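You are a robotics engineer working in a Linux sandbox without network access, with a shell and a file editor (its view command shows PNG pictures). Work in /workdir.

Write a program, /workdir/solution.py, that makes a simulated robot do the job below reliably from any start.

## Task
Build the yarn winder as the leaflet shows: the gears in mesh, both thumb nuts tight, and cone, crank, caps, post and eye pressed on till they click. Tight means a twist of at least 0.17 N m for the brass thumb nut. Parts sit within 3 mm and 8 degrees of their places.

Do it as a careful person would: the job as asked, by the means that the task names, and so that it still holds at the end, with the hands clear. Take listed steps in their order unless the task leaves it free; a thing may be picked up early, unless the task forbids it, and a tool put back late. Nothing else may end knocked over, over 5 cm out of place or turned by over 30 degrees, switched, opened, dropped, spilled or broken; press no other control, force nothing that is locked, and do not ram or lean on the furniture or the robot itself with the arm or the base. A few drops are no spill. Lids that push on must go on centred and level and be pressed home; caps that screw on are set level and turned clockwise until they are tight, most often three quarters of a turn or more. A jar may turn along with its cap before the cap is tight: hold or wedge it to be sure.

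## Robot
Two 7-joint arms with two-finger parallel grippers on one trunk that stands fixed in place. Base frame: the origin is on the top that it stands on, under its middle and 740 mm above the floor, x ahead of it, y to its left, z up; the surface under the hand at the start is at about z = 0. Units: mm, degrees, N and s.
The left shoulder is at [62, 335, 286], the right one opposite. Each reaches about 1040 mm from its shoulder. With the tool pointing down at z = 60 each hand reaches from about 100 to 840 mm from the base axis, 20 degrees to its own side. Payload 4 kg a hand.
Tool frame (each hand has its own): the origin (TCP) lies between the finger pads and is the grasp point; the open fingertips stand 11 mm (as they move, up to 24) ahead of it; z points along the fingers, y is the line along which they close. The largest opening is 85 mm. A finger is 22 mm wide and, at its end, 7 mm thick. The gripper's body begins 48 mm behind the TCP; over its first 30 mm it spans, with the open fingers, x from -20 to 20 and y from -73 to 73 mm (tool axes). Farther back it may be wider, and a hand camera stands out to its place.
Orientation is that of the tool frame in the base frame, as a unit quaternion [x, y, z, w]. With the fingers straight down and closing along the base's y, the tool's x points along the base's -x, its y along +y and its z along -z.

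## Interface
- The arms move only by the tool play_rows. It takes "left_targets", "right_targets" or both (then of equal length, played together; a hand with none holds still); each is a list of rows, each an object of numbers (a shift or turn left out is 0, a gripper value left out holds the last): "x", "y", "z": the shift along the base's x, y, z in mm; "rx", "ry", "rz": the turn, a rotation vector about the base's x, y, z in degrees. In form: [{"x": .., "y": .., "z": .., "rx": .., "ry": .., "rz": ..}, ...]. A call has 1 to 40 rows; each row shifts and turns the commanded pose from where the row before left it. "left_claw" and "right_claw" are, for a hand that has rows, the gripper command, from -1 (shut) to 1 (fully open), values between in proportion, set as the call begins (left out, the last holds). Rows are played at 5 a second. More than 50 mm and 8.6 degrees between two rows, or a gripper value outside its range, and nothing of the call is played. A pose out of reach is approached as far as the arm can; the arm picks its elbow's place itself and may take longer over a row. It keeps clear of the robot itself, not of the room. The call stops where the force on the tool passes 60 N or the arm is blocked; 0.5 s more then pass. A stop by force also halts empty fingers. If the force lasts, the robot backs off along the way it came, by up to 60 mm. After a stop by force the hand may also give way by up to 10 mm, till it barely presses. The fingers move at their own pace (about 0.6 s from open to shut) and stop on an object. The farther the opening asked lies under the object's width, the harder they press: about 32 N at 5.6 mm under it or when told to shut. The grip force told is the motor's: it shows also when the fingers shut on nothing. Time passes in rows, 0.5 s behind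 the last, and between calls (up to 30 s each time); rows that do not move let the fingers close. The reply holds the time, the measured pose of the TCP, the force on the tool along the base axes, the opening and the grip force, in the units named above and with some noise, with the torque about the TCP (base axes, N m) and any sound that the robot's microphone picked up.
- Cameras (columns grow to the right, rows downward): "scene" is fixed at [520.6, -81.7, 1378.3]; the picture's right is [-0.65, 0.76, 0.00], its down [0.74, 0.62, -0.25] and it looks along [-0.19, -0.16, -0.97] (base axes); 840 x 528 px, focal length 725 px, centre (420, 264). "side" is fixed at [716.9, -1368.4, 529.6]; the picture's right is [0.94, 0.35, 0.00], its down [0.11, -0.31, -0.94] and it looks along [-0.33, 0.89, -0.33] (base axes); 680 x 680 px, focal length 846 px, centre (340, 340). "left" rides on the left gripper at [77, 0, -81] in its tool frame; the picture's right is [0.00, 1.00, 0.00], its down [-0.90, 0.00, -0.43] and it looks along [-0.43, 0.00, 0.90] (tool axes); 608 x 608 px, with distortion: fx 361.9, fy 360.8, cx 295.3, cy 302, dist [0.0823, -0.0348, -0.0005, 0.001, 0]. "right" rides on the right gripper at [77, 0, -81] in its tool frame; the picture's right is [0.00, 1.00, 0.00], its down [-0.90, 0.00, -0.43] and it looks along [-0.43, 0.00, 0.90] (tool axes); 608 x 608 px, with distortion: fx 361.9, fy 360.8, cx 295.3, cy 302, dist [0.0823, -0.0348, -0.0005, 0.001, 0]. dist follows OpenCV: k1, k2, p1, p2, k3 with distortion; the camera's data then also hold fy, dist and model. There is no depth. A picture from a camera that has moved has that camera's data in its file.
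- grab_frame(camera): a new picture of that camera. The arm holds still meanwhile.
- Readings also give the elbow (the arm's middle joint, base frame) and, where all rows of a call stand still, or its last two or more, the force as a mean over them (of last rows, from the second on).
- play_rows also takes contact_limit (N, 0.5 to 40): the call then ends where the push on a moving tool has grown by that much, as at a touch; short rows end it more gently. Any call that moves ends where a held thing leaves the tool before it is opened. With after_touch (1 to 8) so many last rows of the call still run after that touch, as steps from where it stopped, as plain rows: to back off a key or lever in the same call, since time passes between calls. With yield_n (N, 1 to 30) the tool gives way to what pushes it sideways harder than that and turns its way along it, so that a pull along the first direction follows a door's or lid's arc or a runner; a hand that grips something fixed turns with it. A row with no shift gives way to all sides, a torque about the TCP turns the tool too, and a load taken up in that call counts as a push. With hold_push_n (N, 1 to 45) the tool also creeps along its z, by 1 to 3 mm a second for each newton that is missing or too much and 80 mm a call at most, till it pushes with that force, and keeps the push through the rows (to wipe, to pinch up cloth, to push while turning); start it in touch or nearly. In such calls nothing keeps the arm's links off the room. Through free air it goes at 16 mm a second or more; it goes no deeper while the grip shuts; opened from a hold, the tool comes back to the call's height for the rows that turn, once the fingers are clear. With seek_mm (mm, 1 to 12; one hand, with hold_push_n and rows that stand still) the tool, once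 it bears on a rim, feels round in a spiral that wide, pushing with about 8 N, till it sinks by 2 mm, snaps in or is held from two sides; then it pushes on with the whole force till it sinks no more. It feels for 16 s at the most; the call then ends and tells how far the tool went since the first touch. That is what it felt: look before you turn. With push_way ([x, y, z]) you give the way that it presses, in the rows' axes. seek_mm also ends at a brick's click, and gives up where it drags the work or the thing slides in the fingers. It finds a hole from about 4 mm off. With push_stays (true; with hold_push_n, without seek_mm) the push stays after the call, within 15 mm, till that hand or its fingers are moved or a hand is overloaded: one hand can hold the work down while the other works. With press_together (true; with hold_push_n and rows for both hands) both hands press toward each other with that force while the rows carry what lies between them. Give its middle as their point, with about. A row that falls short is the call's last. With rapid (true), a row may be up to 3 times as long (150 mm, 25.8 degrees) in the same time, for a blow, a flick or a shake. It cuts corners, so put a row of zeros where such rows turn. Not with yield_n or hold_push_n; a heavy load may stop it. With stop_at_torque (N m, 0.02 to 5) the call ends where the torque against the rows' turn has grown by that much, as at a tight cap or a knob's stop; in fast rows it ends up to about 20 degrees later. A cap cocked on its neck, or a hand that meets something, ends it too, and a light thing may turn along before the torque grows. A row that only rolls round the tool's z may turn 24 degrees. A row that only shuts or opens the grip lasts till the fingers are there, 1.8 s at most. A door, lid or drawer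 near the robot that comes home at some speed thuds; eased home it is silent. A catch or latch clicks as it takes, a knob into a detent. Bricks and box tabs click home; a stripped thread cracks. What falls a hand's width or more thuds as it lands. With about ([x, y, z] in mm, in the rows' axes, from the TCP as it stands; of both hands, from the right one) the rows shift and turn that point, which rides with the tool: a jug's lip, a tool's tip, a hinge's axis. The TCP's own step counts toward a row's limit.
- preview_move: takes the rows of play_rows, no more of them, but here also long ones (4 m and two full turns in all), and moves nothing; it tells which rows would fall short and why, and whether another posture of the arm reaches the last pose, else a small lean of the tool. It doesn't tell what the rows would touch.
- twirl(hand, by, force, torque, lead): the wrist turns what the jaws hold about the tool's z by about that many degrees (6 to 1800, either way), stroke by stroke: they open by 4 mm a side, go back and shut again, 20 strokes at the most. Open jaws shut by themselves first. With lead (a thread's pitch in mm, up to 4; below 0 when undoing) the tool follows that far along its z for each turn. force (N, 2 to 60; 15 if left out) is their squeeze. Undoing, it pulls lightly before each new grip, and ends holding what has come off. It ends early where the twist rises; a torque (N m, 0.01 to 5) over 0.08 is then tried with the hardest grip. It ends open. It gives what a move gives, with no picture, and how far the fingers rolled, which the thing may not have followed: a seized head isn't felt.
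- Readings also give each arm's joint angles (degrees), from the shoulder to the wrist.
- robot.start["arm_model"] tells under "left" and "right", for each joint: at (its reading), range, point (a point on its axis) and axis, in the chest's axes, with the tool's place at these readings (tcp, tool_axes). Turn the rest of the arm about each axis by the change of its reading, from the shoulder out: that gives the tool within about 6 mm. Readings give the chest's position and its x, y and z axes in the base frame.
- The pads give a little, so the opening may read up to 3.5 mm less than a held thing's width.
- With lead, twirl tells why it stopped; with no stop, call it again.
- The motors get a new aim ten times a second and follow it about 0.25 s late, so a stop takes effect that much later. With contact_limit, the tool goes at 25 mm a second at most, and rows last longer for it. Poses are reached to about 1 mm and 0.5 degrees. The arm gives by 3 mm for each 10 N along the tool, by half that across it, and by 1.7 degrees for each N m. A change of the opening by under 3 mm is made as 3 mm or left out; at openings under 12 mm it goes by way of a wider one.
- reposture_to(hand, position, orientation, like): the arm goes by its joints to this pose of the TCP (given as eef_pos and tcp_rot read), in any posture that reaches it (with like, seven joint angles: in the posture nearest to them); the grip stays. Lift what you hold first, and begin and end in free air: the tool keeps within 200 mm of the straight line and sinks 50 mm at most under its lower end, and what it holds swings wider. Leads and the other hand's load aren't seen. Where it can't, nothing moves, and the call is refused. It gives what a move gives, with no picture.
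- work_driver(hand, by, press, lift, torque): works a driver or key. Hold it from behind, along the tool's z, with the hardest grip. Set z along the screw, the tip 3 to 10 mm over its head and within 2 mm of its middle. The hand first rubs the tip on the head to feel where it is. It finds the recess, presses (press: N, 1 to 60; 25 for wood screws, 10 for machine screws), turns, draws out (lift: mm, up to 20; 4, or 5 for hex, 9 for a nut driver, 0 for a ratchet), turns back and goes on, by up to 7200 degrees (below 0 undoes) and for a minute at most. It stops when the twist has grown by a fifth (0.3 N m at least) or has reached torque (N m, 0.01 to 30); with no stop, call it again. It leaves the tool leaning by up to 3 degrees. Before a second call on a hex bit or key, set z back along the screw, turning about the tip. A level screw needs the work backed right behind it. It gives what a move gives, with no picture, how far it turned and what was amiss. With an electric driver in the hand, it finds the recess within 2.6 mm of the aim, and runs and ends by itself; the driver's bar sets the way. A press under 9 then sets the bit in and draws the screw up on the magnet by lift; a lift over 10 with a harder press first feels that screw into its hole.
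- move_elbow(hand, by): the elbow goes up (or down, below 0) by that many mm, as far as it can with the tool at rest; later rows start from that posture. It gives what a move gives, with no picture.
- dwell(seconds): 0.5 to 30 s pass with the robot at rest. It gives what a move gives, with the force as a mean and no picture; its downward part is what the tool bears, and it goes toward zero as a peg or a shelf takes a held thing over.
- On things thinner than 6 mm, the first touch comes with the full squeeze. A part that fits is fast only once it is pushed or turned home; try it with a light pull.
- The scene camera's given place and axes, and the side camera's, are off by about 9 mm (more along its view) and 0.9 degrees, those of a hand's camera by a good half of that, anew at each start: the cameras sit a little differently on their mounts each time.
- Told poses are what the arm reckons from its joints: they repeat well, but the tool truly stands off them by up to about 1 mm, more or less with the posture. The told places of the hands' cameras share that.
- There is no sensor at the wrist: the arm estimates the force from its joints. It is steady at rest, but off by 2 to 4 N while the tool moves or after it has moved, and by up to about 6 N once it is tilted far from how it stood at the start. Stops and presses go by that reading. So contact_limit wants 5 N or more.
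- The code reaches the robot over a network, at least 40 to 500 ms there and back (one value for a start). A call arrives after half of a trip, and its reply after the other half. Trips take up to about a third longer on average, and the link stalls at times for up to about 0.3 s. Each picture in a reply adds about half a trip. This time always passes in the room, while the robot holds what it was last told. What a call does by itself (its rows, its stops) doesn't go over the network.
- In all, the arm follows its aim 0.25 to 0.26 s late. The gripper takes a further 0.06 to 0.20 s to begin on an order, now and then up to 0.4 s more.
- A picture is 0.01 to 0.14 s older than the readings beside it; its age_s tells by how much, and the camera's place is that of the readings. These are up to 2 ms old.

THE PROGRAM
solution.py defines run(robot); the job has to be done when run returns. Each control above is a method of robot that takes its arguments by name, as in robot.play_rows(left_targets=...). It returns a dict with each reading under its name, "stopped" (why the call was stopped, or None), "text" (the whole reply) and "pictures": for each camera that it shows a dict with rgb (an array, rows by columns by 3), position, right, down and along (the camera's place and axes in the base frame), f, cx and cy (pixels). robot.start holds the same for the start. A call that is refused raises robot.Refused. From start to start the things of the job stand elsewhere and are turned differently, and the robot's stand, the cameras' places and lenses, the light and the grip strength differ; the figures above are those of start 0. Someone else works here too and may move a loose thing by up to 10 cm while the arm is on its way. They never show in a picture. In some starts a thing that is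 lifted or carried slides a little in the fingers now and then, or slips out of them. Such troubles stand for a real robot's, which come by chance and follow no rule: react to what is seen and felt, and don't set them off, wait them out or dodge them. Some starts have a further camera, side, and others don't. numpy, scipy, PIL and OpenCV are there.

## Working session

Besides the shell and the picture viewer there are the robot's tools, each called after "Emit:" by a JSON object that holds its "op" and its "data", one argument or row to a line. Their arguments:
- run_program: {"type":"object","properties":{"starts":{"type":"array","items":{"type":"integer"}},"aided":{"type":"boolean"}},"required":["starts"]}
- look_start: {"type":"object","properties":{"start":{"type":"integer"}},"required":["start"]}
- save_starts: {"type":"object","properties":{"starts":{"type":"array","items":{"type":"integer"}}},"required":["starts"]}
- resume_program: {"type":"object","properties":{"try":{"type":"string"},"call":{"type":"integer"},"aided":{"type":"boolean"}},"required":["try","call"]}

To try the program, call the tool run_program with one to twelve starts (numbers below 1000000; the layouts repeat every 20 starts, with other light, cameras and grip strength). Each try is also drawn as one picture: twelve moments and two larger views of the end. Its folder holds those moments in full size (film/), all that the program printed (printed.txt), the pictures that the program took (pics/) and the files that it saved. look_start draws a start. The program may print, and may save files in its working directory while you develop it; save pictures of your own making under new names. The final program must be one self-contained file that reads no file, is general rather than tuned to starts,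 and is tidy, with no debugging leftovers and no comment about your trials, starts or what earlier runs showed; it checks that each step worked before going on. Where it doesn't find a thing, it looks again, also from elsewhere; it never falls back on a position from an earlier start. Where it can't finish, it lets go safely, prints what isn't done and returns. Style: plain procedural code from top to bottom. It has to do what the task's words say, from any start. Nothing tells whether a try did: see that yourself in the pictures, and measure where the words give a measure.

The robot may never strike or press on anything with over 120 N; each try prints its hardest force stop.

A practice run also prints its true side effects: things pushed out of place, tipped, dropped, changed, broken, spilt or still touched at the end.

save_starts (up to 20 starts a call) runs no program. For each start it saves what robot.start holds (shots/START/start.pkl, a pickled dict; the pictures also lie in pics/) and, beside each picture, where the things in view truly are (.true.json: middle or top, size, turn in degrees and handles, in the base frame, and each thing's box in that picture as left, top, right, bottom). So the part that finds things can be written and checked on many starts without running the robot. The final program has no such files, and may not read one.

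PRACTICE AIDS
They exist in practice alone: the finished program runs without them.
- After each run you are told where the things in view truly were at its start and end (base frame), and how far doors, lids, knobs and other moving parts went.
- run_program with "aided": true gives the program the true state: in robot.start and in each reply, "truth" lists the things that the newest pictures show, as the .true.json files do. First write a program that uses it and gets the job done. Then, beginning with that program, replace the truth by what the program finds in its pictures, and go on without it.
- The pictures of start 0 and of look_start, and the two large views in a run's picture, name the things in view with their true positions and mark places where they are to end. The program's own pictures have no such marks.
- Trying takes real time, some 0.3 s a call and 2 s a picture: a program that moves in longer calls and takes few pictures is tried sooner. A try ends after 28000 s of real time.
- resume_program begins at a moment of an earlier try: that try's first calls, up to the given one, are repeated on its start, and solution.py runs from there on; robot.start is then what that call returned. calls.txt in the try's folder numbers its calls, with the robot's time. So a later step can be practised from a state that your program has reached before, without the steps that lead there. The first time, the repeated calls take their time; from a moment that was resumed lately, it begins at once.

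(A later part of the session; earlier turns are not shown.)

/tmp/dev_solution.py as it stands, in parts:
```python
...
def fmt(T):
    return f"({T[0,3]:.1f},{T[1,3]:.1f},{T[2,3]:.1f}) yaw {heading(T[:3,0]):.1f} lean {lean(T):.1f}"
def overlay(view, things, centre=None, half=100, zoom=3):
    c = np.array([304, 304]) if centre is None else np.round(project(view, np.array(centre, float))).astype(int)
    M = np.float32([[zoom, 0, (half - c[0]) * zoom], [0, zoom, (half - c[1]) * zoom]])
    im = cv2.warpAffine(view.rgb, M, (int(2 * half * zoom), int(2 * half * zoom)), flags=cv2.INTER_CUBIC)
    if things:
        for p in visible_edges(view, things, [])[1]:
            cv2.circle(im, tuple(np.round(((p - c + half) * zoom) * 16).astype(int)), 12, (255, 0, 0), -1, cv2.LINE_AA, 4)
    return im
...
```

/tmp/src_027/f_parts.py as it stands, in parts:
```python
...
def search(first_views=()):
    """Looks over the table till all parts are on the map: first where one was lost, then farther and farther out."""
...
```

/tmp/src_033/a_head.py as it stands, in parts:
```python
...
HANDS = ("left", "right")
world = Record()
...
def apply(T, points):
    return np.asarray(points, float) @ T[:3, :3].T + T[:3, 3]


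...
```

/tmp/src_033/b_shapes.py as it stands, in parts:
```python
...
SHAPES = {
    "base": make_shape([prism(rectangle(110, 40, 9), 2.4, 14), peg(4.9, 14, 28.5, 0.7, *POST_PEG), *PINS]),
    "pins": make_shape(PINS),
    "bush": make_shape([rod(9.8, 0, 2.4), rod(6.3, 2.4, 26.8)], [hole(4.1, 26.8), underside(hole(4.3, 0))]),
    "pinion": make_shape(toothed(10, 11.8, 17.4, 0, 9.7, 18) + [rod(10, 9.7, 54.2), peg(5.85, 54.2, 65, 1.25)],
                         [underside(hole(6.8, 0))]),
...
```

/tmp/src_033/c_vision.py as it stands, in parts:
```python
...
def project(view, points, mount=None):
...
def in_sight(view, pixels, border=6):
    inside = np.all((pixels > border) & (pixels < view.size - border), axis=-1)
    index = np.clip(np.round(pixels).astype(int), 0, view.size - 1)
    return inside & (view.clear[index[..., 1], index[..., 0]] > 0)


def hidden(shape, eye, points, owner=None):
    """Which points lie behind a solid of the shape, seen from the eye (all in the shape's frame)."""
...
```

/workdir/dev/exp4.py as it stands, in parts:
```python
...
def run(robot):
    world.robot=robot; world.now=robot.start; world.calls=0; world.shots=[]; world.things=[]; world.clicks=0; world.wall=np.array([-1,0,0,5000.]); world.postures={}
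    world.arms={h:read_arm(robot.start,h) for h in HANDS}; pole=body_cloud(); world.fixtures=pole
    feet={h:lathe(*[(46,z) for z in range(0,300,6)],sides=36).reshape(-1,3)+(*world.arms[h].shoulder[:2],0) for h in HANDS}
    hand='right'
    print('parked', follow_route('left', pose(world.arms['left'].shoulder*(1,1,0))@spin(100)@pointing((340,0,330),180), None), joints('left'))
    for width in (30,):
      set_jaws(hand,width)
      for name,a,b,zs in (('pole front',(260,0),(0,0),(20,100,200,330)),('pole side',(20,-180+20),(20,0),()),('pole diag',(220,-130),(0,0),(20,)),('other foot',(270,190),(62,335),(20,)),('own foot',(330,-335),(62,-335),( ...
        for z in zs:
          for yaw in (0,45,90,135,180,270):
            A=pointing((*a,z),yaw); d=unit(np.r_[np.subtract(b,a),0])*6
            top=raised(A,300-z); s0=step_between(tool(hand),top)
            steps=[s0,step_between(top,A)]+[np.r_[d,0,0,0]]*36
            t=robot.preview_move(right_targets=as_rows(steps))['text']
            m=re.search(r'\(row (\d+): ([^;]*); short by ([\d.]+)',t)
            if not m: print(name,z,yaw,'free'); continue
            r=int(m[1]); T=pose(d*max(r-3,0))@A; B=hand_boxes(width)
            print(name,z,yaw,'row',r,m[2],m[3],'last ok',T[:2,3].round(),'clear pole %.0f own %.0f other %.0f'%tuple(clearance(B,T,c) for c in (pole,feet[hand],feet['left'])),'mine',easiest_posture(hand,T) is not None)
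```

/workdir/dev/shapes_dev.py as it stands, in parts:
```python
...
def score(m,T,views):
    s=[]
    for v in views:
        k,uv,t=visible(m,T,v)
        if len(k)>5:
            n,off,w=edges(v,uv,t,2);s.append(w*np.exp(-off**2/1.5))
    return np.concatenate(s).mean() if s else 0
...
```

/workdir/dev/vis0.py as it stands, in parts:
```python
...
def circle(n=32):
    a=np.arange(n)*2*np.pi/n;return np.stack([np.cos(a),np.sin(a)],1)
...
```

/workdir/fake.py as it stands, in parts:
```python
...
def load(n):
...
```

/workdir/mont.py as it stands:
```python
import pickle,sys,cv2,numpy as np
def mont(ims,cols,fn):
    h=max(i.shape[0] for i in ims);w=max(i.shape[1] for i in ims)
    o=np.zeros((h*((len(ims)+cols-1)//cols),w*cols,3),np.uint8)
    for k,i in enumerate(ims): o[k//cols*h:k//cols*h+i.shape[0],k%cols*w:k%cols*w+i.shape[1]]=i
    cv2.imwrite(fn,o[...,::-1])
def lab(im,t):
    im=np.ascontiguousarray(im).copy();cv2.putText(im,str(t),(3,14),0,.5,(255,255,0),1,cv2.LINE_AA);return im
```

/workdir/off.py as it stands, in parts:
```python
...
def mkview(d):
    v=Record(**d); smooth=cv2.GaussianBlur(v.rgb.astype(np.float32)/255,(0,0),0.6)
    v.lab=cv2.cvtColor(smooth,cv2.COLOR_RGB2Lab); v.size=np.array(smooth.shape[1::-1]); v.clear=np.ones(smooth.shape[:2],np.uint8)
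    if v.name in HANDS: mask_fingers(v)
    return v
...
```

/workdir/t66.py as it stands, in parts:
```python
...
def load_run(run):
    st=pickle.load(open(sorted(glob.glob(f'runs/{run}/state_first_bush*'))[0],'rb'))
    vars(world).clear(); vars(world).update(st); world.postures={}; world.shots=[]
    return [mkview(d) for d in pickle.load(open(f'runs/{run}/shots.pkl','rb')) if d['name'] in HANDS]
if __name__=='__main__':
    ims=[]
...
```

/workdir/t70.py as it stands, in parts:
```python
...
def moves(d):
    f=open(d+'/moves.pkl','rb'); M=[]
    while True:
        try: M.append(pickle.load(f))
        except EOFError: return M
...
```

```bash
cd /workdir; cat > t80.py <<'E'
exec(open('t66.py').read().split("if __name__")[0])
run='033_start203'
load_run(run)
st=pickle.load(open(f'runs/{run}/state_crank_0.pkl','rb')); vars(world).update(st)
S=pickle.load(open(f'runs/{run}/shots.pkl','rb'))
p=np.array([568,-254,15.]); print('in leaflet frame',apply(inv(world.leaflet.T),p), 'leaflet',fmt(world.leaflet.T))
ims=[]
for i,d in enumerate(S):
    if i<115 or d['name'] not in HANDS: continue
    v=mkview(d); px=project(v,p)
    if in_sight(v,px,10):
        eye=v.told[:3,3]; back=inv(world.leaflet.T)
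        hid=hidden(SHAPES['leaflet'],apply(back,eye),apply(back,p[None]))[0]
        print(i+1,d['name'],eye.round(),round(norm(eye-p)),'hidden' if hid else 'VISIBLE')
        if not hid or len(ims)<4:
            im=overlay(v,[],p,120,1.5); cv2.putText(im,str(i+1),(5,20),0,0.7,(255,0,0),2); cv2.circle(im,(180,180),30,(255,0,0),1); ims.append(im)
ims=ims[:12]
while len(ims)%4: ims.append(0*ims[0])
cv2.imwrite('v/a.png',np.vstack([np.hstack(ims[i:i+4]) for i in range(0,len(ims),4)])[...,::-1])
f=open(f'runs/{run}/moves.pkl','rb')
while True:
    try: m=pickle.load(f)
    except EOFError: break
    if 1500<m[4]<1519: print(m[0],m[4],m[2]['right'][1][:3,3],m[3], len(m[1].get('right_targets',[])))
E
python3 t80.py
```

```text
in leaflet frame [167.4  46.3  15.4] leaflet (526.9,-85.3,-0.4) yaw -91.8 lean 0.0
116 right [ 650. -344.  337.] 344 hidden
119 right [ 527. -406.  362.] 381 hidden
121 right [221. -10. 162.] 449 hidden
124 right [ 567. -339.  263.] 262 hidden
125 right [ 567. -339.  263.] 262 hidden
126 right [ 568. -338.  263.] 262 hidden
138 right [ 266. -173.  246.] 388 hidden
140 right [ 587. -391.  160.] 201 VISIBLE
141 right [ 408. -301.  162.] 222 hidden
154 right [ 563. -309.  361.] 350 hidden
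158 right [222. -11. 161.] 448 hidden
163 left [-106.  489.  305.] 1044 hidden
164 right [ 567. -338.  263.] 262 hidden
165 right [ 568. -338.  264.] 263 hidden
166 right [ 567. -338.  263.] 262 hidden
174 left [439. -58. 307.] 374 hidden
176 right [ 277. -122.  245.] 393 hidden
177 right [   4. -551.  337.] 714 hidden
178 right [576. -68. 337.] 372 hidden
179 right [ 588. -391.  161.] 201 VISIBLE
180 right [ 407. -302.  161.] 222 hidden
182 right [ 607. -426.  362.] 389 hidden
184 right [222. -11. 161.] 448 hidden
189 left [ 466. -195.  367.] 371 hidden
190 right [ 398. -490.  247.] 372 hidden
195 left [ 547. -333.  367.] 361 hidden
197 left [561. -54. 336.] 378 hidden
200 left [-88. 567. 305.] 1090 hidden
201 right [ -11. -113.  336.] 677 hidden
207 left [ 561. -104.  337.] 355 hidden
208 left [-112.  566.  305.] 1104 hidden
210 left [ 520. -383.  367.] 378 hidden
play_rows 1500.5 [ 599.3 -407.6   28.1] None 2
play_rows 1501.7 [ 599.8 -407.3   28.7] None 1
play_rows 1502.7 [ 599.3 -407.    63.2] None 2
play_rows 1510.5 [ 599.4 -407.3   62.9] None 0
play_rows 1518.2 [ 603.3 -337.2  251.4] stopped in row 11 (right hand): the held thing left the tool; the commanded pose is now the measured one 37
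```

View /workdir/v/a.png

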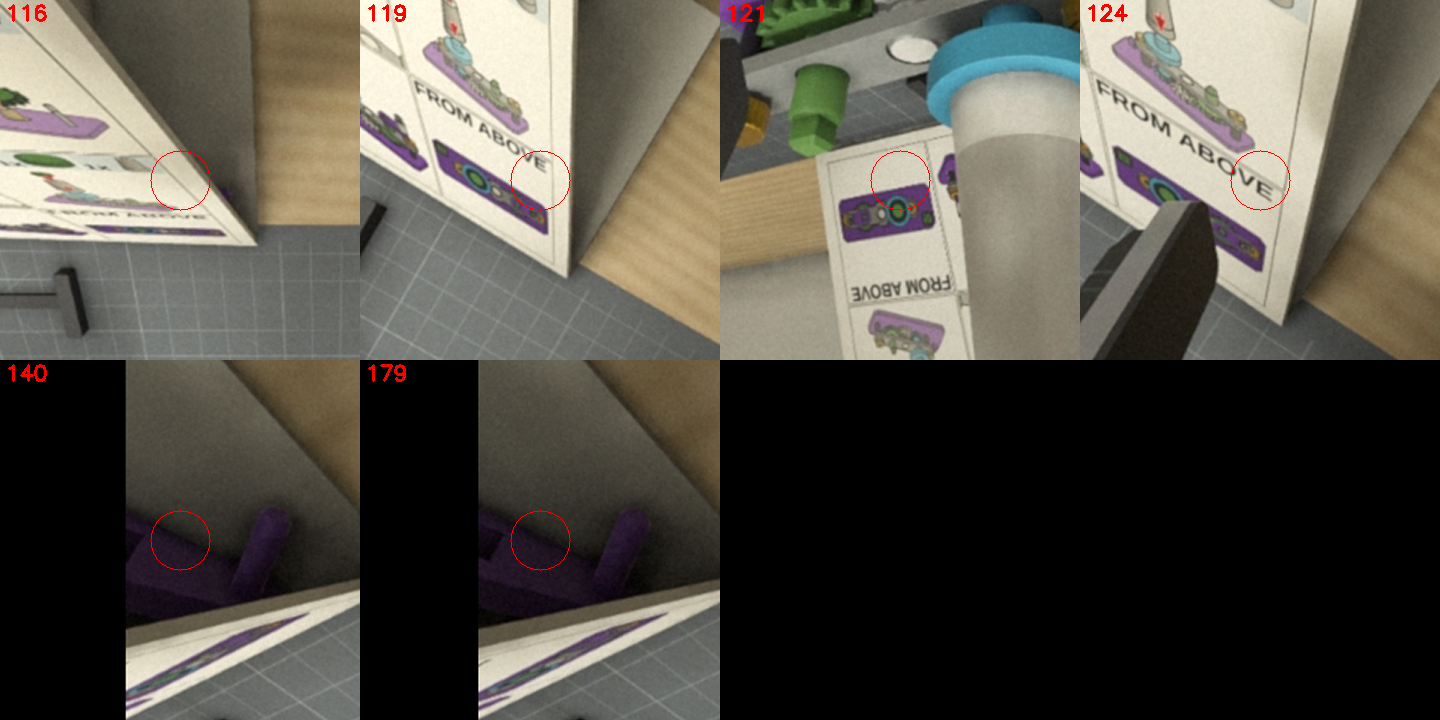

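```bash
cd /workdir; cat > t81.py <<'E'
import pickle,glob,re,numpy as np,sys
np.set_printoptions(precision=0,suppress=True,linewidth=200)
def moves(d):
    f=open(d+'/moves.pkl','rb'); M=[]
    while True:
        try: M.append(pickle.load(f))
        except EOFError: return M
for d in sorted(glob.glob('runs/03[1-3]_start*')):
    try: M=moves(d)
    except FileNotFoundError: continue
    log=open(d+'/log.txt').read().split('\n')
    tops=[]
    prev=None
    for i,m in enumerate(M):
        if m[3] and 'left the tool' in m[3]:
            h='left' if 'left hand' in m[3] else 'right'
            nxt=[l for l in log if re.match(r'\[(\d+)s',l) and int(re.match(r'\[(\d+)s',l)[1])>=round(m[4])-1 and ('SETBACK' in l or ('examined' in l and float(l.split()[-1])>1.5))][:2]
            print(d[5:],round(m[4]),h,M[i-1][2][h][1][:3,3],'->',m[2][h][1][:3,3],m[3][:18],len(m[1][h+'_targets']),'|',' | '.join(re.sub(r'\[\d+s c\d+ p\d+\] |promise \S+|score.*','',x) for x in nxt))
E
python3 t81.py; python3 sm.py 033 200 | head -90
```

```text
032_start127 491 right [419.  45.  95.] -> [427.  31. 162.] stopped in row 4 ( 22 | SETBACK the pinion slipped out of the fingers | examined pinion [421.  47.  32.]  (421.5,46.2,0.0) yaw -4.5 lean 0.0 
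032_start134 220 right [ 397. -117.   32.] -> [ 398. -116.   68.] stopped in row 2 ( 2 | SETBACK the bush slipped out of the fingers | examined bush [ 401. -115.   13.]  (401.0,-114.3,0.0) yaw 0.0 lean 0.0 
032_start134 904 right [ 819. -322.   60.] -> [ 788. -352.   77.] stopped in row 5 ( 31 | SETBACK the nut slipped out of the fingers | examined nut [ 833. -347.    7.]  (832.9,-347.0,0.0) yaw 0.0 lean 0.0 
032_start139 536 right [ 663. -387.   63.] -> [ 660. -384.   62.] stopped in row 1 ( 20 | SETBACK the nut slipped out of the fingers | examined nut [ 663. -388.    7.]  (662.5,-388.6,0.0) yaw 0.0 lean 0.0 
033_start203 303 right [447.   6.  67.] -> [371. -73.  90.] stopped in row 18  18 | SETBACK the bush slipped out of the fingers | examined bush [398. -52.  22.]  (388.3,-59.0,24.6) yaw 122.9 lean 99.0 
033_start203 1166 left [286. 147. 100.] -> [318.  91. 107.] stopped in row 7 ( 10 | SETBACK the cone slipped out of the fingers | examined cone [182.  78.  10.]  (195.8,78.3,20.9) yaw -70.7 lean 95.7 
033_start203 1244 left [216.  20.  66.] -> [355. 137. 125.] stopped in row 12  18 | SETBACK the cone slipped out of the fingers | examined cone [377. 105.  17.]  (337.9,107.9,20.9) yaw -3.9 lean 95.7 
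033_start203 1518 right [ 599. -407.   63.] -> [ 603. -337.  251.] stopped in row 11  37 | SETBACK the crank slipped out of the fingers
== 033_start200 [1510s c572 p104] END real 2415 cpu 417 | post: a part is not where it was / The yarn winder is built.
  setup: 1 search views
  setup: 2 search views
  setup: 1 search views
  setup: 1 search views
  first bush p12: reposture right [ 43. 21. 65. 78. -19. 93. 19.] [-2. 15. -3. 76. 1. 89. -1.]
  first spacer p39: in hand spacer [-0.4 0.2 -0. -0. -0. -0. ] 0.32 USED [-1.8 0.2 2.6 -0. 0.3 0.1] 0.46
  platter p60: check platter [0. 0. 2.1 0. 0. 0. ] 0.44 []
  cone p61: detour cone right 120 (159,10,21) yaw -145 lean 95 to (169,57,20) yaw -85 lean 95
  cone p63: detour cone left -60 (169,57,20) yaw -85 lean 95 to (187,-31,0) yaw -40 lean 0
  cone p66: posture right [-12. 23. -63. 119. 26. 53. 39.] [ 33. 12. -4. 121. 1. 48. 66.]
  green cap p71: in hand green cap [ 0.1 -0. 0.1 0. -0. 0. ] 0.44 USED [-0.9 -0. 1.7 -0. 0.3 -0.4] 0.65
  crank p73: detour crank right -60 (438,-541,13) yaw 83 lean 90 to (204,22,0) yaw -100 lean 0
  crank p75: in hand crank [-0.5 -0.6 -0. 0. -0. 1.1] 0.43 USED [-0.5 -0.5 -1.2 0.1 -1.4 0.8] 0.60
  end cap p84: look end cap [-0.2 0.2 -0. 0. 0. 0. ] fit 0.69 share 1.01 score 0.27
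  end cap p86: check end cap [0. 0. 9.9 0. 0. 0. ] 0.16 []
  post p87: detour post left 15 (317,167,-0) yaw 23 lean 0 to (187,-31,0) yaw -80 lean 0
  post p90: look post [ 0.9 -0.1 0. 0. 0. -0.3] fit 0.78 share 1.01 score 0.19
  post p90: SETBACK a part is not where it was
  post: 1 search views
  post p94: examined post [188. -31. 50.] promise 0.42 (188.0,-31.1,0.0) yaw 7.8 lean 0.0 score 0.37 colour 0.64 even 1 certainty 3.5
  post p96: look post [-0.4 -0.1 0. 0. 0. 2.4] fit 0.77 share 1.01 score 0.20
  post p96: posture right [ 92. 27. 60. 123. -32. 48. -58.] [ 45. 18. -3. 121. 1. 40. -94.]
  post p97: in hand post [-0.3 0.3 0. -0. 0. 0.5] 0.27 loose 0.32
  eye p99: detour eye right 75 (546,-193,7) yaw 19 lean 90 to (240,22,0) yaw -20 lean 0
== 033_start201 [1368s c541 p102] END real 2211 cpu 379 | The yarn winder is built.
  setup p2: posture right [ -18. 54. 38. 82. -33. 101. -176.] [-62. 60. -48. 80. 12. 91. 134.]
  setup: 3 search views
  second bush p14: detour bush right 30 (168,-231,-0) yaw 0 lean 0 to (334,-4,0) yaw 40 lean 0
  third bush p20: detour bush right 15 (144,-536,-0) yaw 0 lean 0 to (334,-4,0) yaw 120 lean 0
  first spacer p40: in hand spacer [-0.8 0.4 0. -0. -0. 0. ] 0.40 USED [-1.8 0.5 1.5 -0.1 -1.1 -1.4] 0.54
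  second spacer p42: detour spacer right 30 (139,-187,-0) yaw 0 lean 0 to (334,-4,0) yaw -20 lean 0
  second spacer p44: in hand spacer [ 0.1 -0.3 0.1 -0. 0. -0.3] 0.56 USED [-1.5 -0.4 1.7 -0. 0.5 -0.4] 0.81
  second spacer p46: in hand spacer [ 0.2 0. 0. -0. -0. -0. ] 0.37 USED [-1.6 0. 3.3 -0. 1.7 0.2] 0.51
  first nut p53: posture right [-33. 24. -52. 135. 34. 35. 80.] [ 6. 15. -3. 136. 2. 29. 115.]
  second nut p56: detour nut right 15 (187,-466,-0) yaw 0 lean 0 to (334,-4,0) yaw 100 lean 0
  cone p66: detour cone right 75 (448,-189,21) yaw 152 lean 95 to (309,-4,0) yaw 100 lean 0
  cone p66: posture right [ 31. 29. -19. 128. 60. 34. -129.] [ 74. 31. 39. 130. 1. 17. -69.]
  green cap p73: detour green cap right 45 (203,-317,-0) yaw 0 lean 0 to (409,-179,0) yaw -20 lean 0
  green cap p75: posture right [ 54. 35. 44. 118. -37. 41. -82.] [ 22. 30. -2. 117. 2. 34. -120.]
  green cap p77: in hand green cap [-0.5 0.2 0.1 0. 0. 0. ] 0.46 USED [-1.4 0.2 1.6 0. 0.1 0.6] 0.70
  crank p79: detour crank right 45 (130,-626,13) yaw 129 lean 90 to (259,-4,0) yaw -60 lean 0
  crank p83: in hand crank [ 1.3 0.2 -0.1 -0. 0. 0. ] 0.34 USED [ 1. 0. 0.1 -0. -2.9 -0. ] 0.48
  end cap p92: check end cap [0. 0. 9.7 0. 0. 0. ] 0.19 []
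  eye p97: detour eye right -45 (252,-659,7) yaw -147 lean 90 to (409,-179,0) yaw 100 lean 0
  eye p100: posture right [-29. 15. -51. 125. 16. 46. 58.] [ 10. 9. -5. 126. 2. 45. 74.]
== 033_start202 [1492s c571 p110] END real 2393 cpu 388 | The yarn winder is built.
  setup: 4 search views
  setup: 1 search views
  setup: 2 search views
  setup: 3 search views
  setup p16: posture right [-87. 33. 9. 90. -22. 101. 161.] [-124. 46. -58. 88. 2. 94. 125.]
  setup: 1 search views
  first spacer p45: check spacer [0. 0. 7.1 0. 0. 0. ] 0.40 []
  first spacer p46: in hand spacer [1. 0.3 0.1 0. 0. 0. ] 0.18 USED [-1.9 -0. 8.6 0. 0.1 -0. ] 0.53
  second spacer p49: detour spacer right 15 (227,-474,-0) yaw 0 lean 0 to (335,-3,0) yaw 100 lean 0
  second spacer p53: in hand spacer [-0.5 -0.1 0. 0. -0. 0. ] 0.38 USED [-2.1 -0.3 2.8 0.1 1.5 -1. ] 0.52
  second nut p64: posture right [ 49. 28. 57. 129. -36. 42. -20.] [ 4. 20. -3. 127. 1. 33. -62.]
  cone p71: detour cone left 90 (662,59,21) yaw 174 lean 95 to (260,-28,20) yaw 54 lean 95
  cone p73: detour cone left 45 (260,-28,20) yaw 54 lean 95 to (260,-28,0) yaw 40 lean 0
  cone p75: in hand cone [ 2.2 -0.4 0.7 -0. 0. -0.7] 0.64 USED [ 2.1 -0.4 1.2 -0. 0.3 -0.8] 0.73
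  cone p78: check cone [0. 0. 2.2 0. 0. 0. ] 0.49 []
  green cap p81: in hand green cap [-0.6 -0.1 0.1 0. 0. 0. ] 0.46 USED [-1.4 -0.1 1.5 -0. 0.4 -0.1] 0.64
  crank p83: detour crank right 90 (81,-472,13) yaw 124 lean 90 to (260,-3,13) yaw 144 lean 90
  crank p85: detour crank left 45 (260,-3,13) yaw 144 lean 90 to (260,-3,0) yaw -40 lean 0
  crank p86: posture left [ 33. 44. 14. 119. -71. 59. -18.] [ -9. 58. -50. 117. -11. 25. -73.]
  end cap p98: check end cap [ 0. 0. 10.4 0. 0. 0. ] 0.17 []
  post p100: look post [-0.3 -0.2 0. 0. 0. -4.4] fit 0.82 share 1.01 score 0.29
  eye p103: detour eye right 105 (179,-501,7) yaw -26 lean 90 to (360,-3,7) yaw 33 lean 90
  eye p105: detour eye left -60 (360,-3,7) yaw 33 lean 90 to (260,-53,0) yaw 40 lean 0
== 033_start203 [2525s c859 p211] END real 3295 cpu 734 | green cap: a part is not where it was / crank: the crank slipped out of the fingers / Stopped: the crank was not found. Not done: crank, grip, end cap, post, eye
  setup: 6 search views
  setup: 1 search views
  setup: 1 search views
  setup: 1 search views
  setup p15: posture left [ -14. 2. -27. 121. 8. 81. -166.] [ -95. -28. -78. 121. -8. 82. -126.]
  setup: 2 search views
  setup: 1 search views
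  setup p18: posture right [-83. 6. 44. 116. -12. 79. -18.] [-130. 5. -9. 115. -9. 78. -25.]
  setup: 2 search views
  first bush p22: stopped: play_rows stopped in row 18 (right hand): the held thing left the tool
  first bush p22: SETBACK the bush slipped out of the fingers
  first bush: 1 search views
  first bush p26: examined bush [398. -52. 22.] promise 0.68 (388.3,-59.0,24.6) yaw 122.9 lean 99.0 score 0.61 colour 0.41 even 0 certainty 8.6
  first bush p27: detour bush right -75 (388,-59,24) yaw 122 lean 99 to (260,-3,0) yaw -100 lean 0
  first bush p29: in hand bush [-0.8 0.3 -0. -0. -0. -0.4] 0.41 USED [-2.8 0.1 2.6 -0. 4.3 0.5] 0.59
  first bush p31: in hand bush [ 0.1 -0.2 -0. 0. -0. 0. ] 0.34 USED [-1.6 -0.3 1.2 0. -2.6 0. ] 0.46
  pinion p42: posture left [ -1. 44. -49. 98. 39. 57. -12.] [30. 34. 2. 99. -1. 48. 23.]
  cone p78: detour post left 0 (499,194,-0) yaw -28 lean 0 to (436,95,0) yaw 0 lean 0
  cone p80: in hand post [ 0.2 0.5 0. 0. -0. 0.6] 0.29 loose 0.31Traceback (most recent call last):
  File "/workdir/sm.py", line 27, in <module>
    print('\n'.join(out[:int(sys.argv[3]) if len(sys.argv)>3 else 60]))
    ~~~~~^^^^^^^^^^^^^^^^^^^^^^^^^^^^^^^^^^^^^^^^^^^^^^^^^^^^^^^^^^^^^^
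BrokenPipeError: [Errno 32] Broken pipe
```

```bash
cd /workdir; cat t65.py; cat off.py
```

```text
exec(open("t63.py").read().split("if __name__=='__main__':\n    load_state")[0])
def fake_survey(n):
    LOG.append('STEP survey 0 call'); parts=loose_parts(); world.things=all_but(*parts); note_room(); fails=0
    for hand in sorted(HANDS, key=lambda hand: abs(norm(world.arms[hand].shoulder - world.base.T[:3, 3]) - 520)):
        views=[]
        def worth(view):
            corners = in_sight(view, project(view, apply(world.base.T, SHAPES["base"].hulls[0])), 25)
            return (0.05 + corners.mean()) * novelty(view, views)
        for i in range(3):
            v=look_down(world.base.T[:3,3],135,worth,[hand]); views+=[v] if v else []; fails+=v is None
    wanted=likely_places()
    for i in range(n):
        target,view=look_where_wanted(wanted,250); fails+=view is None
        wanted*=(1-0.5*around(target,90))*(1-0.8*shown(view) if view else 1)
    world.things+=parts; note_room(); return fails
def state_of(n):
    import glob
    c=[p for p in sorted(glob.glob('runs/*/state_first_bush*.pkl')) if int(p.split('start')[1].split('/')[0])%20==n]
    return c[-1] if c else None
if __name__=='__main__':
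  for a in sys.argv[1:]:
    p=a if a.endswith('pkl') else state_of(int(a)) if a.isdigit() else f'runs/{a}/state_first_bush_0.pkl'
    if not p: print(a,'no state'); continue
    load_state(p); f=fake_survey(int(os.environ.get('SURVEY',8))); t=world.robot.t
    print(a,missing_kinds() or '',f'survey fails {f} t {t:.0f}',go([s for s in STEPS if s.name not in world.built and s.kind not in missing_kinds() and not (s.on!='base' and step_for(s.on).kind in missing_kinds())]),flush=True)
# offline helper: load a survey run into the world
import pickle,glob,sys,types,time,os
src='\n\n'.join(open(f).read() for f in sorted(glob.glob('src/*.py')))+'\n'+open('dev/debug.py').read()
exec(compile(src,'sol','exec'))
from mont import mont,lab
def log(*a):
    if VERB: print(*a)
VERB=False
def keep(*a,**k): pass
RUNS={0:'019_start0',10:'019_start10',1:'020_start1',3:'020_start3',4:'020_start4',5:'020_start5',6:'020_start6',2:'021_start2',7:'021_start7',8:'021_start8',9:'021_start9',17:'021_start17',18:'021_start18',30:'021_start30'}
NAMES={'brass bush':'bush','blue pinion':'pinion','white double gear':'double gear','green drive gear':'drive gear','black spacer':'spacer','grey bridge plate':'bridge','brass thumb nut':'nut','blue platter':'platter','white yarn cone':'cone','purple crank':'crank','white crank grip':'grip','black end cap':'end cap','green cone cap':'green cap','grey guide post':'post','green yarn eye':'eye'}
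def mkview(d):
    v=Record(**d); smooth=cv2.GaussianBlur(v.rgb.astype(np.float32)/255,(0,0),0.6)
    v.lab=cv2.cvtColor(smooth,cv2.COLOR_RGB2Lab); v.size=np.array(smooth.shape[1::-1]); v.clear=np.ones(smooth.shape[:2],np.uint8)
    if v.name in HANDS: mask_fingers(v)
    return v
def load(n):
    run='runs/'+RUNS.get(n,str(n)); m=pickle.load(open(run+'/meta.pkl','rb')); st=m['start']
    vars(world).clear(); vars(world).update(now=st,mounts=m['mounts'],things=[],barred=[],clicks=0,last_hand=None,last_seen=None,built={},calls=0,shots=[])
    world.arms={h:read_arm(st,h) for h in HANDS}
    world.first_views={k:make_view(k,st['pictures'][k]) for k in ('scene',*HANDS)}
    add_thing('pole',np.eye(4))
    for h in HANDS: add_thing('foot',pose(world.arms[h].shoulder*(1,1,0)))
    world.base=world.built['base']=add_thing('base',m['base']); world.leaflet=add_thing('leaflet',np.eye(4)); lay_out_room(); world.leaflet.T=m['leaflet']; note_room()
    views=[mkview(d) for d in pickle.load(open(run+'/shots.pkl','rb')) if d['name'] in HANDS]
    truth=[]
    for v in views:
        for e in v.truth or []:
            if e['name'] in NAMES and not any(t['name']==e['name'] and norm(np.array(t['centre'])-e['centre'])<6 for t in truth): truth.append(e)
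    return views,truth
```

```bash
cd /workdir; python3 sm.py 033 190 400 2>/dev/null | grep -v "posture\|search views\|USED" | awk '/^== 033_start203/{p=1} p' | head -120; grep -c "heard: snap" runs/033_start*/log.txt; grep -h "LINKS\|halted\|refused\|blocked" runs/033_start*/log.txt | head -20
```

```text
== 033_start203 [2525s c859 p211] END real 3295 cpu 734 | green cap: a part is not where it was / crank: the crank slipped out of the fingers / Stopped: the crank was not found. Not done: crank, grip, end cap, post, eye
  first bush p22: stopped: play_rows stopped in row 18 (right hand): the held thing left the tool
  first bush p22: SETBACK the bush slipped out of the fingers
  first bush p26: examined bush [398. -52. 22.] promise 0.68 (388.3,-59.0,24.6) yaw 122.9 lean 99.0 score 0.61 colour 0.41 even 0 certainty 8.6
  first bush p27: detour bush right -75 (388,-59,24) yaw 122 lean 99 to (260,-3,0) yaw -100 lean 0
  cone p78: detour post left 0 (499,194,-0) yaw -28 lean 0 to (436,95,0) yaw 0 lean 0
  cone p80: in hand post [ 0.2 0.5 0. 0. -0. 0.6] 0.29 loose 0.31
  cone p80: detour cone right 45 (613,182,20) yaw -178 lean 95 to (286,146,0) yaw -60 lean 0
  cone p83: stopped: play_rows stopped in row 7 (left hand): the held thing left the tool
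  cone p83: SETBACK the cone slipped out of the fingers
  cone p89: examined cone [182. 78. 10.] promise 0.60 (195.8,78.3,20.9) yaw -70.7 lean 95.7 score 0.73 colour 0.78 even 1 certainty 12.2
  cone p90: detour cone left -45 (195,78,20) yaw -70 lean 95 to (411,195,0) yaw 60 lean 0
  cone p91: stopped: play_rows stopped in row 12 (left hand): the held thing left the tool
  cone p91: SETBACK the cone slipped out of the fingers
  cone p95: examined cone [377. 105. 17.] promise 0.66 (337.9,107.9,20.9) yaw -3.9 lean 95.7 score 0.73 colour 0.77 even 1 certainty 11.5
  cone p96: detour cone left 105 (337,107,20) yaw -3 lean 95 to (411,195,20) yaw 156 lean 95
  cone p98: detour cone right 75 (411,195,20) yaw 156 lean 95 to (286,146,0) yaw 180 lean 0
  green cap p105: look green cap [-7.5 14.3 -0. 0. 0. 0. ] fit 0.00 share 1.01 score 0.13
  green cap p105: SETBACK a part is not where it was
  green cap p109: examined green cap [366. 23. 7.] promise 0.98 (365.3,23.0,0.0) yaw 0.0 lean 0.0 score 0.72 colour 0.63 even 1 certainty 15.0
  crank p114: detour crank right 45 (602,-354,13) yaw -45 lean 90 to (311,121,0) yaw -120 lean 0
  crank p115: stopped: play_rows stopped in row 11 (right hand): the held thing left the tool
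  crank p115: SOUND heard: thud | stopped in row 11 (right hand): the held thing left the tool
  crank p115: SETBACK the crank slipped out of the fingers
  crank p123: examined crank [312. -55. 10.] promise 0.27 (262.7,26.2,142.2) yaw -172.8 lean 143.7 score 0.12 colour -0.84 even 0 certainty 0.0
  crank p126: examined crank [ 706. -269. 10.] promise 0.24 (739.8,-209.4,109.8) yaw -24.7 lean 90.6 score 0.00 colour -0.31 even 0 certainty 0.0
  crank p139: examined crank [ 367. -167. 94.] promise 0.10 (409.3,-100.3,22.8) yaw -91.7 lean 85.5 score 0.34 colour -0.31 even 0 certainty 0.0
  crank p142: examined crank [ 497. -346. 10.] promise 0.10 (560.4,-294.4,79.5) yaw 3.5 lean 110.7 score 0.31 colour -0.53 even 0 certainty 0.0
  crank p147: examined crank [540. 82. 10.] promise 0.22 (481.0,28.6,105.6) yaw 17.1 lean 71.7 score 0.25 colour -0.23 even 0 certainty 0.0
  crank p150: examined crank [709. 262. 10.] promise 0.09 (796.4,229.6,137.8) yaw -95.4 lean 150.5 score 0.00 colour -0.89 even 0 certainty 0.0
  crank p153: examined crank [56. 46. 10.] promise 0.09 (-14.1,29.2,110.1) yaw -90.1 lean 45.8 score 0.25 colour -0.37 even 0 certainty 0.0
  crank p160: examined crank [312. -55. 10.] promise 0.27 (271.7,5.8,117.4) yaw 178.0 lean 69.4 score 0.21 colour -0.66 even 0 certainty 0.0
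  crank p166: examined crank [ 706. -269. 10.] promise 0.24 (739.8,-209.4,109.8) yaw -24.7 lean 90.6 score 0.00 colour -0.31 even 0 certainty 0.0
  crank p171: examined crank [540. 82. 10.] promise 0.22 (474.9,7.5,78.4) yaw 18.3 lean 63.6 score 0.50 colour -0.35 even 0 certainty 0.0
  crank p176: examined crank [ 367. -167. 94.] promise 0.10 (364.9,-149.9,66.4) yaw -95.0 lean 10.8 score 0.21 colour -0.53 even 0 certainty 0.0
  crank p181: examined crank [ 497. -346. 10.] promise 0.10 (553.2,-279.6,108.1) yaw -58.8 lean 106.3 score 0.38 colour -0.33 even 0 certainty 0.0
  crank p186: examined crank [312. -55. 10.] promise 0.27 (357.0,-30.0,84.8) yaw 87.5 lean 70.0 score 0.22 colour -0.35 even 0 certainty 0.0
== 033_start205 [1679s c631 p104] END real 2556 cpu 442 | The yarn winder is built.
  third bush p19: detour bush right 30 (159,-417,-0) yaw 0 lean 0 to (408,-29,0) yaw 60 lean 0
  drive gear p33: detour drive gear right 30 (184,-332,-1) yaw 78 lean 0 to (383,20,0) yaw 100 lean 0
  second spacer p43: detour spacer right 15 (248,-387,-0) yaw 0 lean 0 to (409,-54,0) yaw 60 lean 0
  second spacer p47: in hand spacer [0.3 0.1 0. 0. 0. 0. ] 0.29 loose 0.37
  second nut p57: detour nut right 30 (94,-423,0) yaw 0 lean 0 to (408,-29,0) yaw 120 lean 0
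  cone p67: detour cone left -75 (320,-60,21) yaw -130 lean 95 to (334,-54,0) yaw 60 lean 0
  crank p78: detour crank right 75 (378,-415,13) yaw -75 lean 90 to (308,-29,0) yaw -20 lean 0
  grip p85: detour grip right 30 (139,-475,-0) yaw 0 lean 0 to (409,-79,0) yaw 120 lean 0
  end cap p94: check end cap [0. 0. 2.2 0. 0. 0. ] 0.23 []
  post p96: look post [-0.3 -0.1 0. 0. 0. -3.8] fit 0.74 share 0.89 score 0.31
  post p97: in hand post [-0.4 0.1 -0. 0. 0. 0.5] 0.24 loose 0.30
  eye p99: detour eye right 75 (461,-409,8) yaw -35 lean 90 to (409,-79,0) yaw 100 lean 0
== 033_start206 [1502s c608 p112] END real 2296 cpu 397 | The yarn winder is built.
  third bush p29: detour bush right 30 (78,-218,-0) yaw 0 lean 0 to (358,96,0) yaw -160 lean 0
  second spacer p52: detour spacer right 15 (248,-468,0) yaw 0 lean 0 to (358,96,0) yaw 60 lean 0
  cone p74: detour cone left 120 (407,-16,21) yaw 18 lean 95 to (333,45,20) yaw 138 lean 95
  cone p76: detour cone right -75 (333,45,20) yaw 138 lean 95 to (208,19,0) yaw 0 lean 0
  crank p86: detour crank right -45 (401,-381,13) yaw -1 lean 90 to (308,70,0) yaw -120 lean 0
  end cap p100: check end cap [0. 0. 0.7 0. 0. 0. ] 0.23 []
  eye p105: detour eye right 105 (285,-297,7) yaw 4 lean 90 to (233,20,7) yaw 104 lean 90
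  eye p107: detour eye left 60 (233,20,7) yaw 104 lean 90 to (408,21,0) yaw 60 lean 0
== 033_start208 [1564s c595 p99] END real 2502 cpu 427 | The yarn winder is built.
  third bush p19: detour bush right 15 (129,2,-0) yaw 0 lean 0 to (152,39,0) yaw -20 lean 0
  drive gear p37: check drive gear [0. 0. 2.2 0. 0. 0.3] 0.57 []
  second spacer p42: detour spacer right -30 (80,-46,-0) yaw 0 lean 0 to (152,39,0) yaw -20 lean 0
  cone p64: detour cone right 90 (-31,-136,20) yaw 133 lean 95 to (524,-224,20) yaw -66 lean 95
  cone p66: detour cone right 45 (524,-224,20) yaw -66 lean 95 to (524,-224,0) yaw -40 lean 0
  crank p76: detour crank right -45 (532,-445,13) yaw 157 lean 90 to (169,92,0) yaw -100 lean 0
  end cap p89: check end cap [0. 0. 8.4 0. 0. 0. ] 0.22 []
  eye p94: detour eye right 60 (455,-310,7) yaw -45 lean 90 to (435,-171,0) yaw -20 lean 0
== 033_start210 [1516s c591 p105] END real 2439 cpu 381 | The yarn winder is built.
  third bush p22: detour bush left 30 (181,391,-0) yaw 0 lean 0 to (361,-78,0) yaw 20 lean 0
  double gear p32: detour double gear left 15 (221,470,-0) yaw -91 lean 0 to (361,-78,0) yaw -120 lean 0
  drive gear p39: look drive gear [ 0.3 0.9 -0.1 0. 0. 80.7] fit 0.82 share 1.01 score 0.30
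  drive gear p40: look drive gear [-0.2 -0.5 -0.2 0. 0. -0.1] fit 0.82 share 1.01 score 0.32
  drive gear p41: twist 6 [-2.1 -0.5 4.7 -0.4 0.3 6. ]
  first spacer p43: detour spacer left 15 (253,389,-0) yaw 0 lean 0 to (261,-3,0) yaw -20 lean 0
  second spacer p49: detour spacer right 15 (103,-0,-0) yaw 0 lean 0 to (261,-3,0) yaw 0 lean 0
  cone p71: detour cone left 45 (87,470,20) yaw 116 lean 95 to (236,-3,0) yaw 20 lean 0
  crank p81: detour crank right -45 (209,-162,13) yaw 162 lean 90 to (236,-28,0) yaw -120 lean 0
  crank p86: twist 10 [ 1.1 -0.7 6.9 -0.2 -0. 10. ]
  end cap p95: check end cap [ 0. 0. -0.1 0. 0. 0. ] 0.23 []
  post p98: in hand post [-0.4 -0.6 0. 0. 0. -0.4] 0.29 loose 0.31
  post p99: check post [ 0. 0. -0.9 0. 0. -0.9] 0.22 []
  eye p100: detour eye right -75 (347,5,7) yaw -164 lean 90 to (360,21,0) yaw -60 lean 0
runs/033_start200/log.txt:12
runs/033_start201/log.txt:12
runs/033_start202/log.txt:11
runs/033_start203/log.txt:4
runs/033_start205/log.txt:12
runs/033_start206/log.txt:12
runs/033_start208/log.txt:12
runs/033_start210/log.txt:11
[6s c1 p0] LINKS left 3 [ 31.1  41.3  -9.3  41.4   6.2  97.6 142.7]
[6s c1 p0] LINKS left 4 [ 14.   16.6 -17.9  80.    5.   84.2 148.3]
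```

```bash
cd /workdir; cat > t82.py <<'E'
# distribution of scores at the thresholds
import glob,re,collections,numpy as np
L=collections.defaultdict(list)
for f in glob.glob('runs/03[0-3]_start*/log.txt'):
    for l in open(f):
        m=re.search(r'\] look (.+?) \[.*fit (\S+) share (\S+) score (\S+)',l)
        if m: L['look '+m[1]].append((float(m[4]),float(m[2]),f[5:17]))
        m=re.search(r'\] check (.+?) \[(.*?)\] (\S+)',l)
        if m: L['check '+m[1]].append((float(m[3]),float(m[2].split()[2]),f[5:17]))
        m=re.search(r'\] winder \[(.*?)\] (\S+)',l)
        if m: L['winder'].append((float(m[2]),0,f[5:17]))
        m=re.search(r'\] in hand (.+?) \[(.*?)\] (\S+)',l)
        if m: L['hand '+m[1]].append((float(m[3]),0,f[5:17]))
for k in sorted(L):
    v=sorted(L[k]); print(k,len(v),'med',v[len(v)//2][0],[(a,b,c[-3:]) for a,b,c in v[:5]])
E
python3 t82.py
```

```text
check bridge 22 med 0.78 [(0.57, 0.3, '208'), (0.59, 0.3, '104'), (0.64, -0.1, '109'), (0.69, 0.3, '205'), (0.71, 0.1, '136')]
check bush 69 med 0.69 [(0.59, -0.3, '136'), (0.59, 0.4, '200'), (0.6, -0.1, '205'), (0.62, 0.2, '134'), (0.62, 0.2, '200')]
check cone 19 med 0.58 [(0.43, 1.1, '206'), (0.46, 1.5, '131'), (0.49, 2.2, '202'), (0.5, 0.4, '200'), (0.52, 1.5, '208')]
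check crank 28 med 0.55 [(0.34, -1.2, '136'), (0.35, -1.0, '136'), (0.41, 1.3, '139'), (0.43, 0.2, '139'), (0.45, 0.8, '137')]
check double gear 22 med 0.48 [(0.35, 0.8, '138'), (0.35, 1.5, '134'), (0.39, 0.8, '109'), (0.4, 0.2, '131'), (0.41, 0.8, '120')]
check drive gear 22 med 0.49 [(0.37, 0.4, '210'), (0.37, 1.0, '200'), (0.39, -1.2, '131'), (0.4, 1.4, '139'), (0.41, -0.1, '134')]
check end cap 18 med 0.2 [(0.12, -1.4, '134'), (0.13, -0.7, '136'), (0.14, -0.7, '137'), (0.16, 9.9, '200'), (0.17, -0.2, '139')]
check eye 20 med 0.58 [(0.5, 0.3, '200'), (0.51, 1.1, '202'), (0.52, 0.4, '134'), (0.52, 1.2, '134'), (0.53, 0.3, '136')]
check green cap 19 med 0.6 [(0.49, 0.3, '206'), (0.49, 0.5, '134'), (0.56, 0.1, '109'), (0.56, 0.1, '138'), (0.57, -0.1, '115')]
check grip 19 med 0.65 [(0.16, 6.3, '136'), (0.49, 1.0, '202'), (0.54, 0.6, '136'), (0.55, 0.6, '115'), (0.58, -0.4, '109')]
check nut 42 med 0.65 [(0.28, 7.1, '116'), (0.51, -0.5, '137'), (0.52, 0.1, '138'), (0.53, -0.4, '104'), (0.55, 0.2, '139')]
check pinion 23 med 0.42 [(0.3, 0.1, '201'), (0.34, 0.0, '203'), (0.36, -0.1, '120'), (0.36, 0.7, '136'), (0.37, 0.5, '104')]
check platter 20 med 0.57 [(0.43, 0.8, '127'), (0.44, 2.1, '200'), (0.46, 0.7, '202'), (0.49, 0.9, '131'), (0.52, 0.8, '205')]
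check post 18 med 0.39 [(0.22, -0.9, '210'), (0.27, 0.3, '134'), (0.3, 0.4, '200'), (0.3, 0.7, '205'), (0.31, -0.1, '138')]
check spacer 46 med 0.55 [(0.32, 6.7, '116'), (0.38, 0.2, '109'), (0.38, 1.0, '136'), (0.4, 7.1, '202'), (0.43, 0.1, '206')]
hand bridge 22 med 0.74 [(0.6, 0, '137'), (0.61, 0, '134'), (0.65, 0, '202'), (0.66, 0, '205'), (0.67, 0, '200')]
hand bush 81 med 0.42 [(0.33, 0, '210'), (0.34, 0, '203'), (0.35, 0, '134'), (0.35, 0, '200'), (0.36, 0, '112')]
hand cone 48 med 0.64 [(0.32, 0, '127'), (0.44, 0, '200'), (0.46, 0, '138'), (0.47, 0, '134'), (0.48, 0, '202')]
hand crank 38 med 0.61 [(0.34, 0, '201'), (0.4, 0, '104'), (0.4, 0, '136'), (0.42, 0, '138'), (0.43, 0, '137')]
hand double gear 28 med 0.43 [(0.31, 0, '134'), (0.36, 0, '131'), (0.36, 0, '134'), (0.39, 0, '131'), (0.4, 0, '114')]
hand drive gear 29 med 0.47 [(0.18, 0, '210'), (0.27, 0, '205'), (0.29, 0, '134'), (0.39, 0, '131'), (0.39, 0, '134')]
hand end cap 21 med 0.41 [(0.29, 0, '134'), (0.3, 0, '137'), (0.32, 0, '200'), (0.35, 0, '134'), (0.35, 0, '210')]
hand eye 39 med 0.55 [(0.37, 0, '134'), (0.39, 0, '131'), (0.41, 0, '200'), (0.42, 0, '201'), (0.43, 0, '205')]
hand green cap 21 med 0.46 [(0.31, 0, '104'), (0.36, 0, '131'), (0.36, 0, '134'), (0.39, 0, '109'), (0.4, 0, '205')]
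hand grip 22 med 0.57 [(0.14, 0, '136'), (0.42, 0, '136'), (0.44, 0, '136'), (0.44, 0, '138'), (0.49, 0, '208')]
hand nut 50 med 0.61 [(0.22, 0, '116'), (0.33, 0, '116'), (0.36, 0, '205'), (0.43, 0, '136'), (0.44, 0, '136')]
hand pinion 26 med 0.42 [(0.26, 0, '104'), (0.34, 0, '134'), (0.36, 0, '202'), (0.37, 0, '131'), (0.38, 0, '131')]
hand platter 27 med 0.59 [(0.3, 0, '134'), (0.46, 0, '131'), (0.49, 0, '205'), (0.53, 0, '200'), (0.55, 0, '109')]
hand post 20 med 0.33 [(0.19, 0, '138'), (0.21, 0, '134'), (0.24, 0, '205'), (0.27, 0, '131'), (0.27, 0, '200')]
hand spacer 57 med 0.43 [(0.17, 0, '116'), (0.18, 0, '136'), (0.18, 0, '202'), (0.22, 0, '131'), (0.23, 0, '131')]
look bridge 22 med 0.9 [(0.79, 0.5, '131'), (0.79, 0.5, '205'), (0.8, 0.36, '134'), (0.82, 0.39, '200'), (0.82, 0.43, '202')]
look bush 88 med 0.67 [(0.07, 0.0, '131'), (0.14, 0.0, '120'), (0.52, 0.88, '205'), (0.56, 0.91, '131'), (0.56, 0.93, '200')]
look cone 54 med 0.72 [(0.54, 0.98, '134'), (0.55, 0.92, '136'), (0.55, 0.97, '131'), (0.58, 0.88, '202'), (0.58, 0.96, '200')]
look crank 38 med 0.66 [(0.48, 0.81, '201'), (0.49, 0.87, '205'), (0.5, 0.92, '137'), (0.51, 0.82, '139'), (0.51, 0.91, '136')]
look double gear 34 med 0.5 [(0.13, 0.0, '137'), (0.37, 0.8, '134'), (0.43, 0.58, '127'), (0.43, 0.96, '202'), (0.44, 0.84, '127')]
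look drive gear 36 med 0.52 [(0.3, 0.82, '210'), (0.32, 0.82, '210'), (0.4, 0.96, '134'), (0.41, 0.94, '134'), (0.41, 0.95, '131')]
look end cap 22 med 0.44 [(0.09, 0.0, '136'), (0.26, 0.56, '109'), (0.27, 0.69, '200'), (0.29, 0.64, '134'), (0.29, 0.66, '136')]
look eye 39 med 0.65 [(0.52, 0.88, '200'), (0.53, 0.93, '205'), (0.53, 0.96, '131'), (0.54, 0.92, '134'), (0.55, 0.9, '136')]
look green cap 22 med 0.72 [(0.13, 0.0, '203'), (0.52, 0.95, '134'), (0.57, 0.89, '206'), (0.59, 0.92, '136'), (0.6, 0.95, '200')]
look grip 20 med 0.79 [(0.65, 0.57, '210'), (0.66, 0.72, '136'), (0.68, 0.63, '206'), (0.7, 0.61, '112'), (0.7, 0.89, '205')]
look nut 53 med 0.72 [(0.42, 0.96, '116'), (0.47, 0.97, '206'), (0.48, 0.94, '115'), (0.56, 0.9, '210'), (0.6, 0.95, '136')]
look pinion 29 med 0.51 [(0.35, 0.9, '134'), (0.42, 0.91, '208'), (0.43, 0.94, '202'), (0.44, 0.89, '131'), (0.44, 0.92, '109')]
look platter 24 med 0.64 [(0.55, 0.95, '200'), (0.55, 0.96, '134'), (0.58, 0.96, '131'), (0.58, 0.96, '205'), (0.61, 0.96, '203')]
look post 23 med 0.34 [(0.19, 0.78, '200'), (0.2, 0.75, '136'), (0.2, 0.77, '200'), (0.2, 0.8, '136'), (0.26, 0.74, '131')]
look spacer 54 med 0.69 [(0.45, 0.69, '116'), (0.48, 0.7, '136'), (0.5, 0.6, '109'), (0.5, 0.73, '210'), (0.52, 0.76, '116')]
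winder 813 med 0.67 [(0.18, 0, '116'), (0.24, 0, '116'), (0.43, 0, '208'), (0.44, 0, '116'), (0.45, 0, '200')]
```

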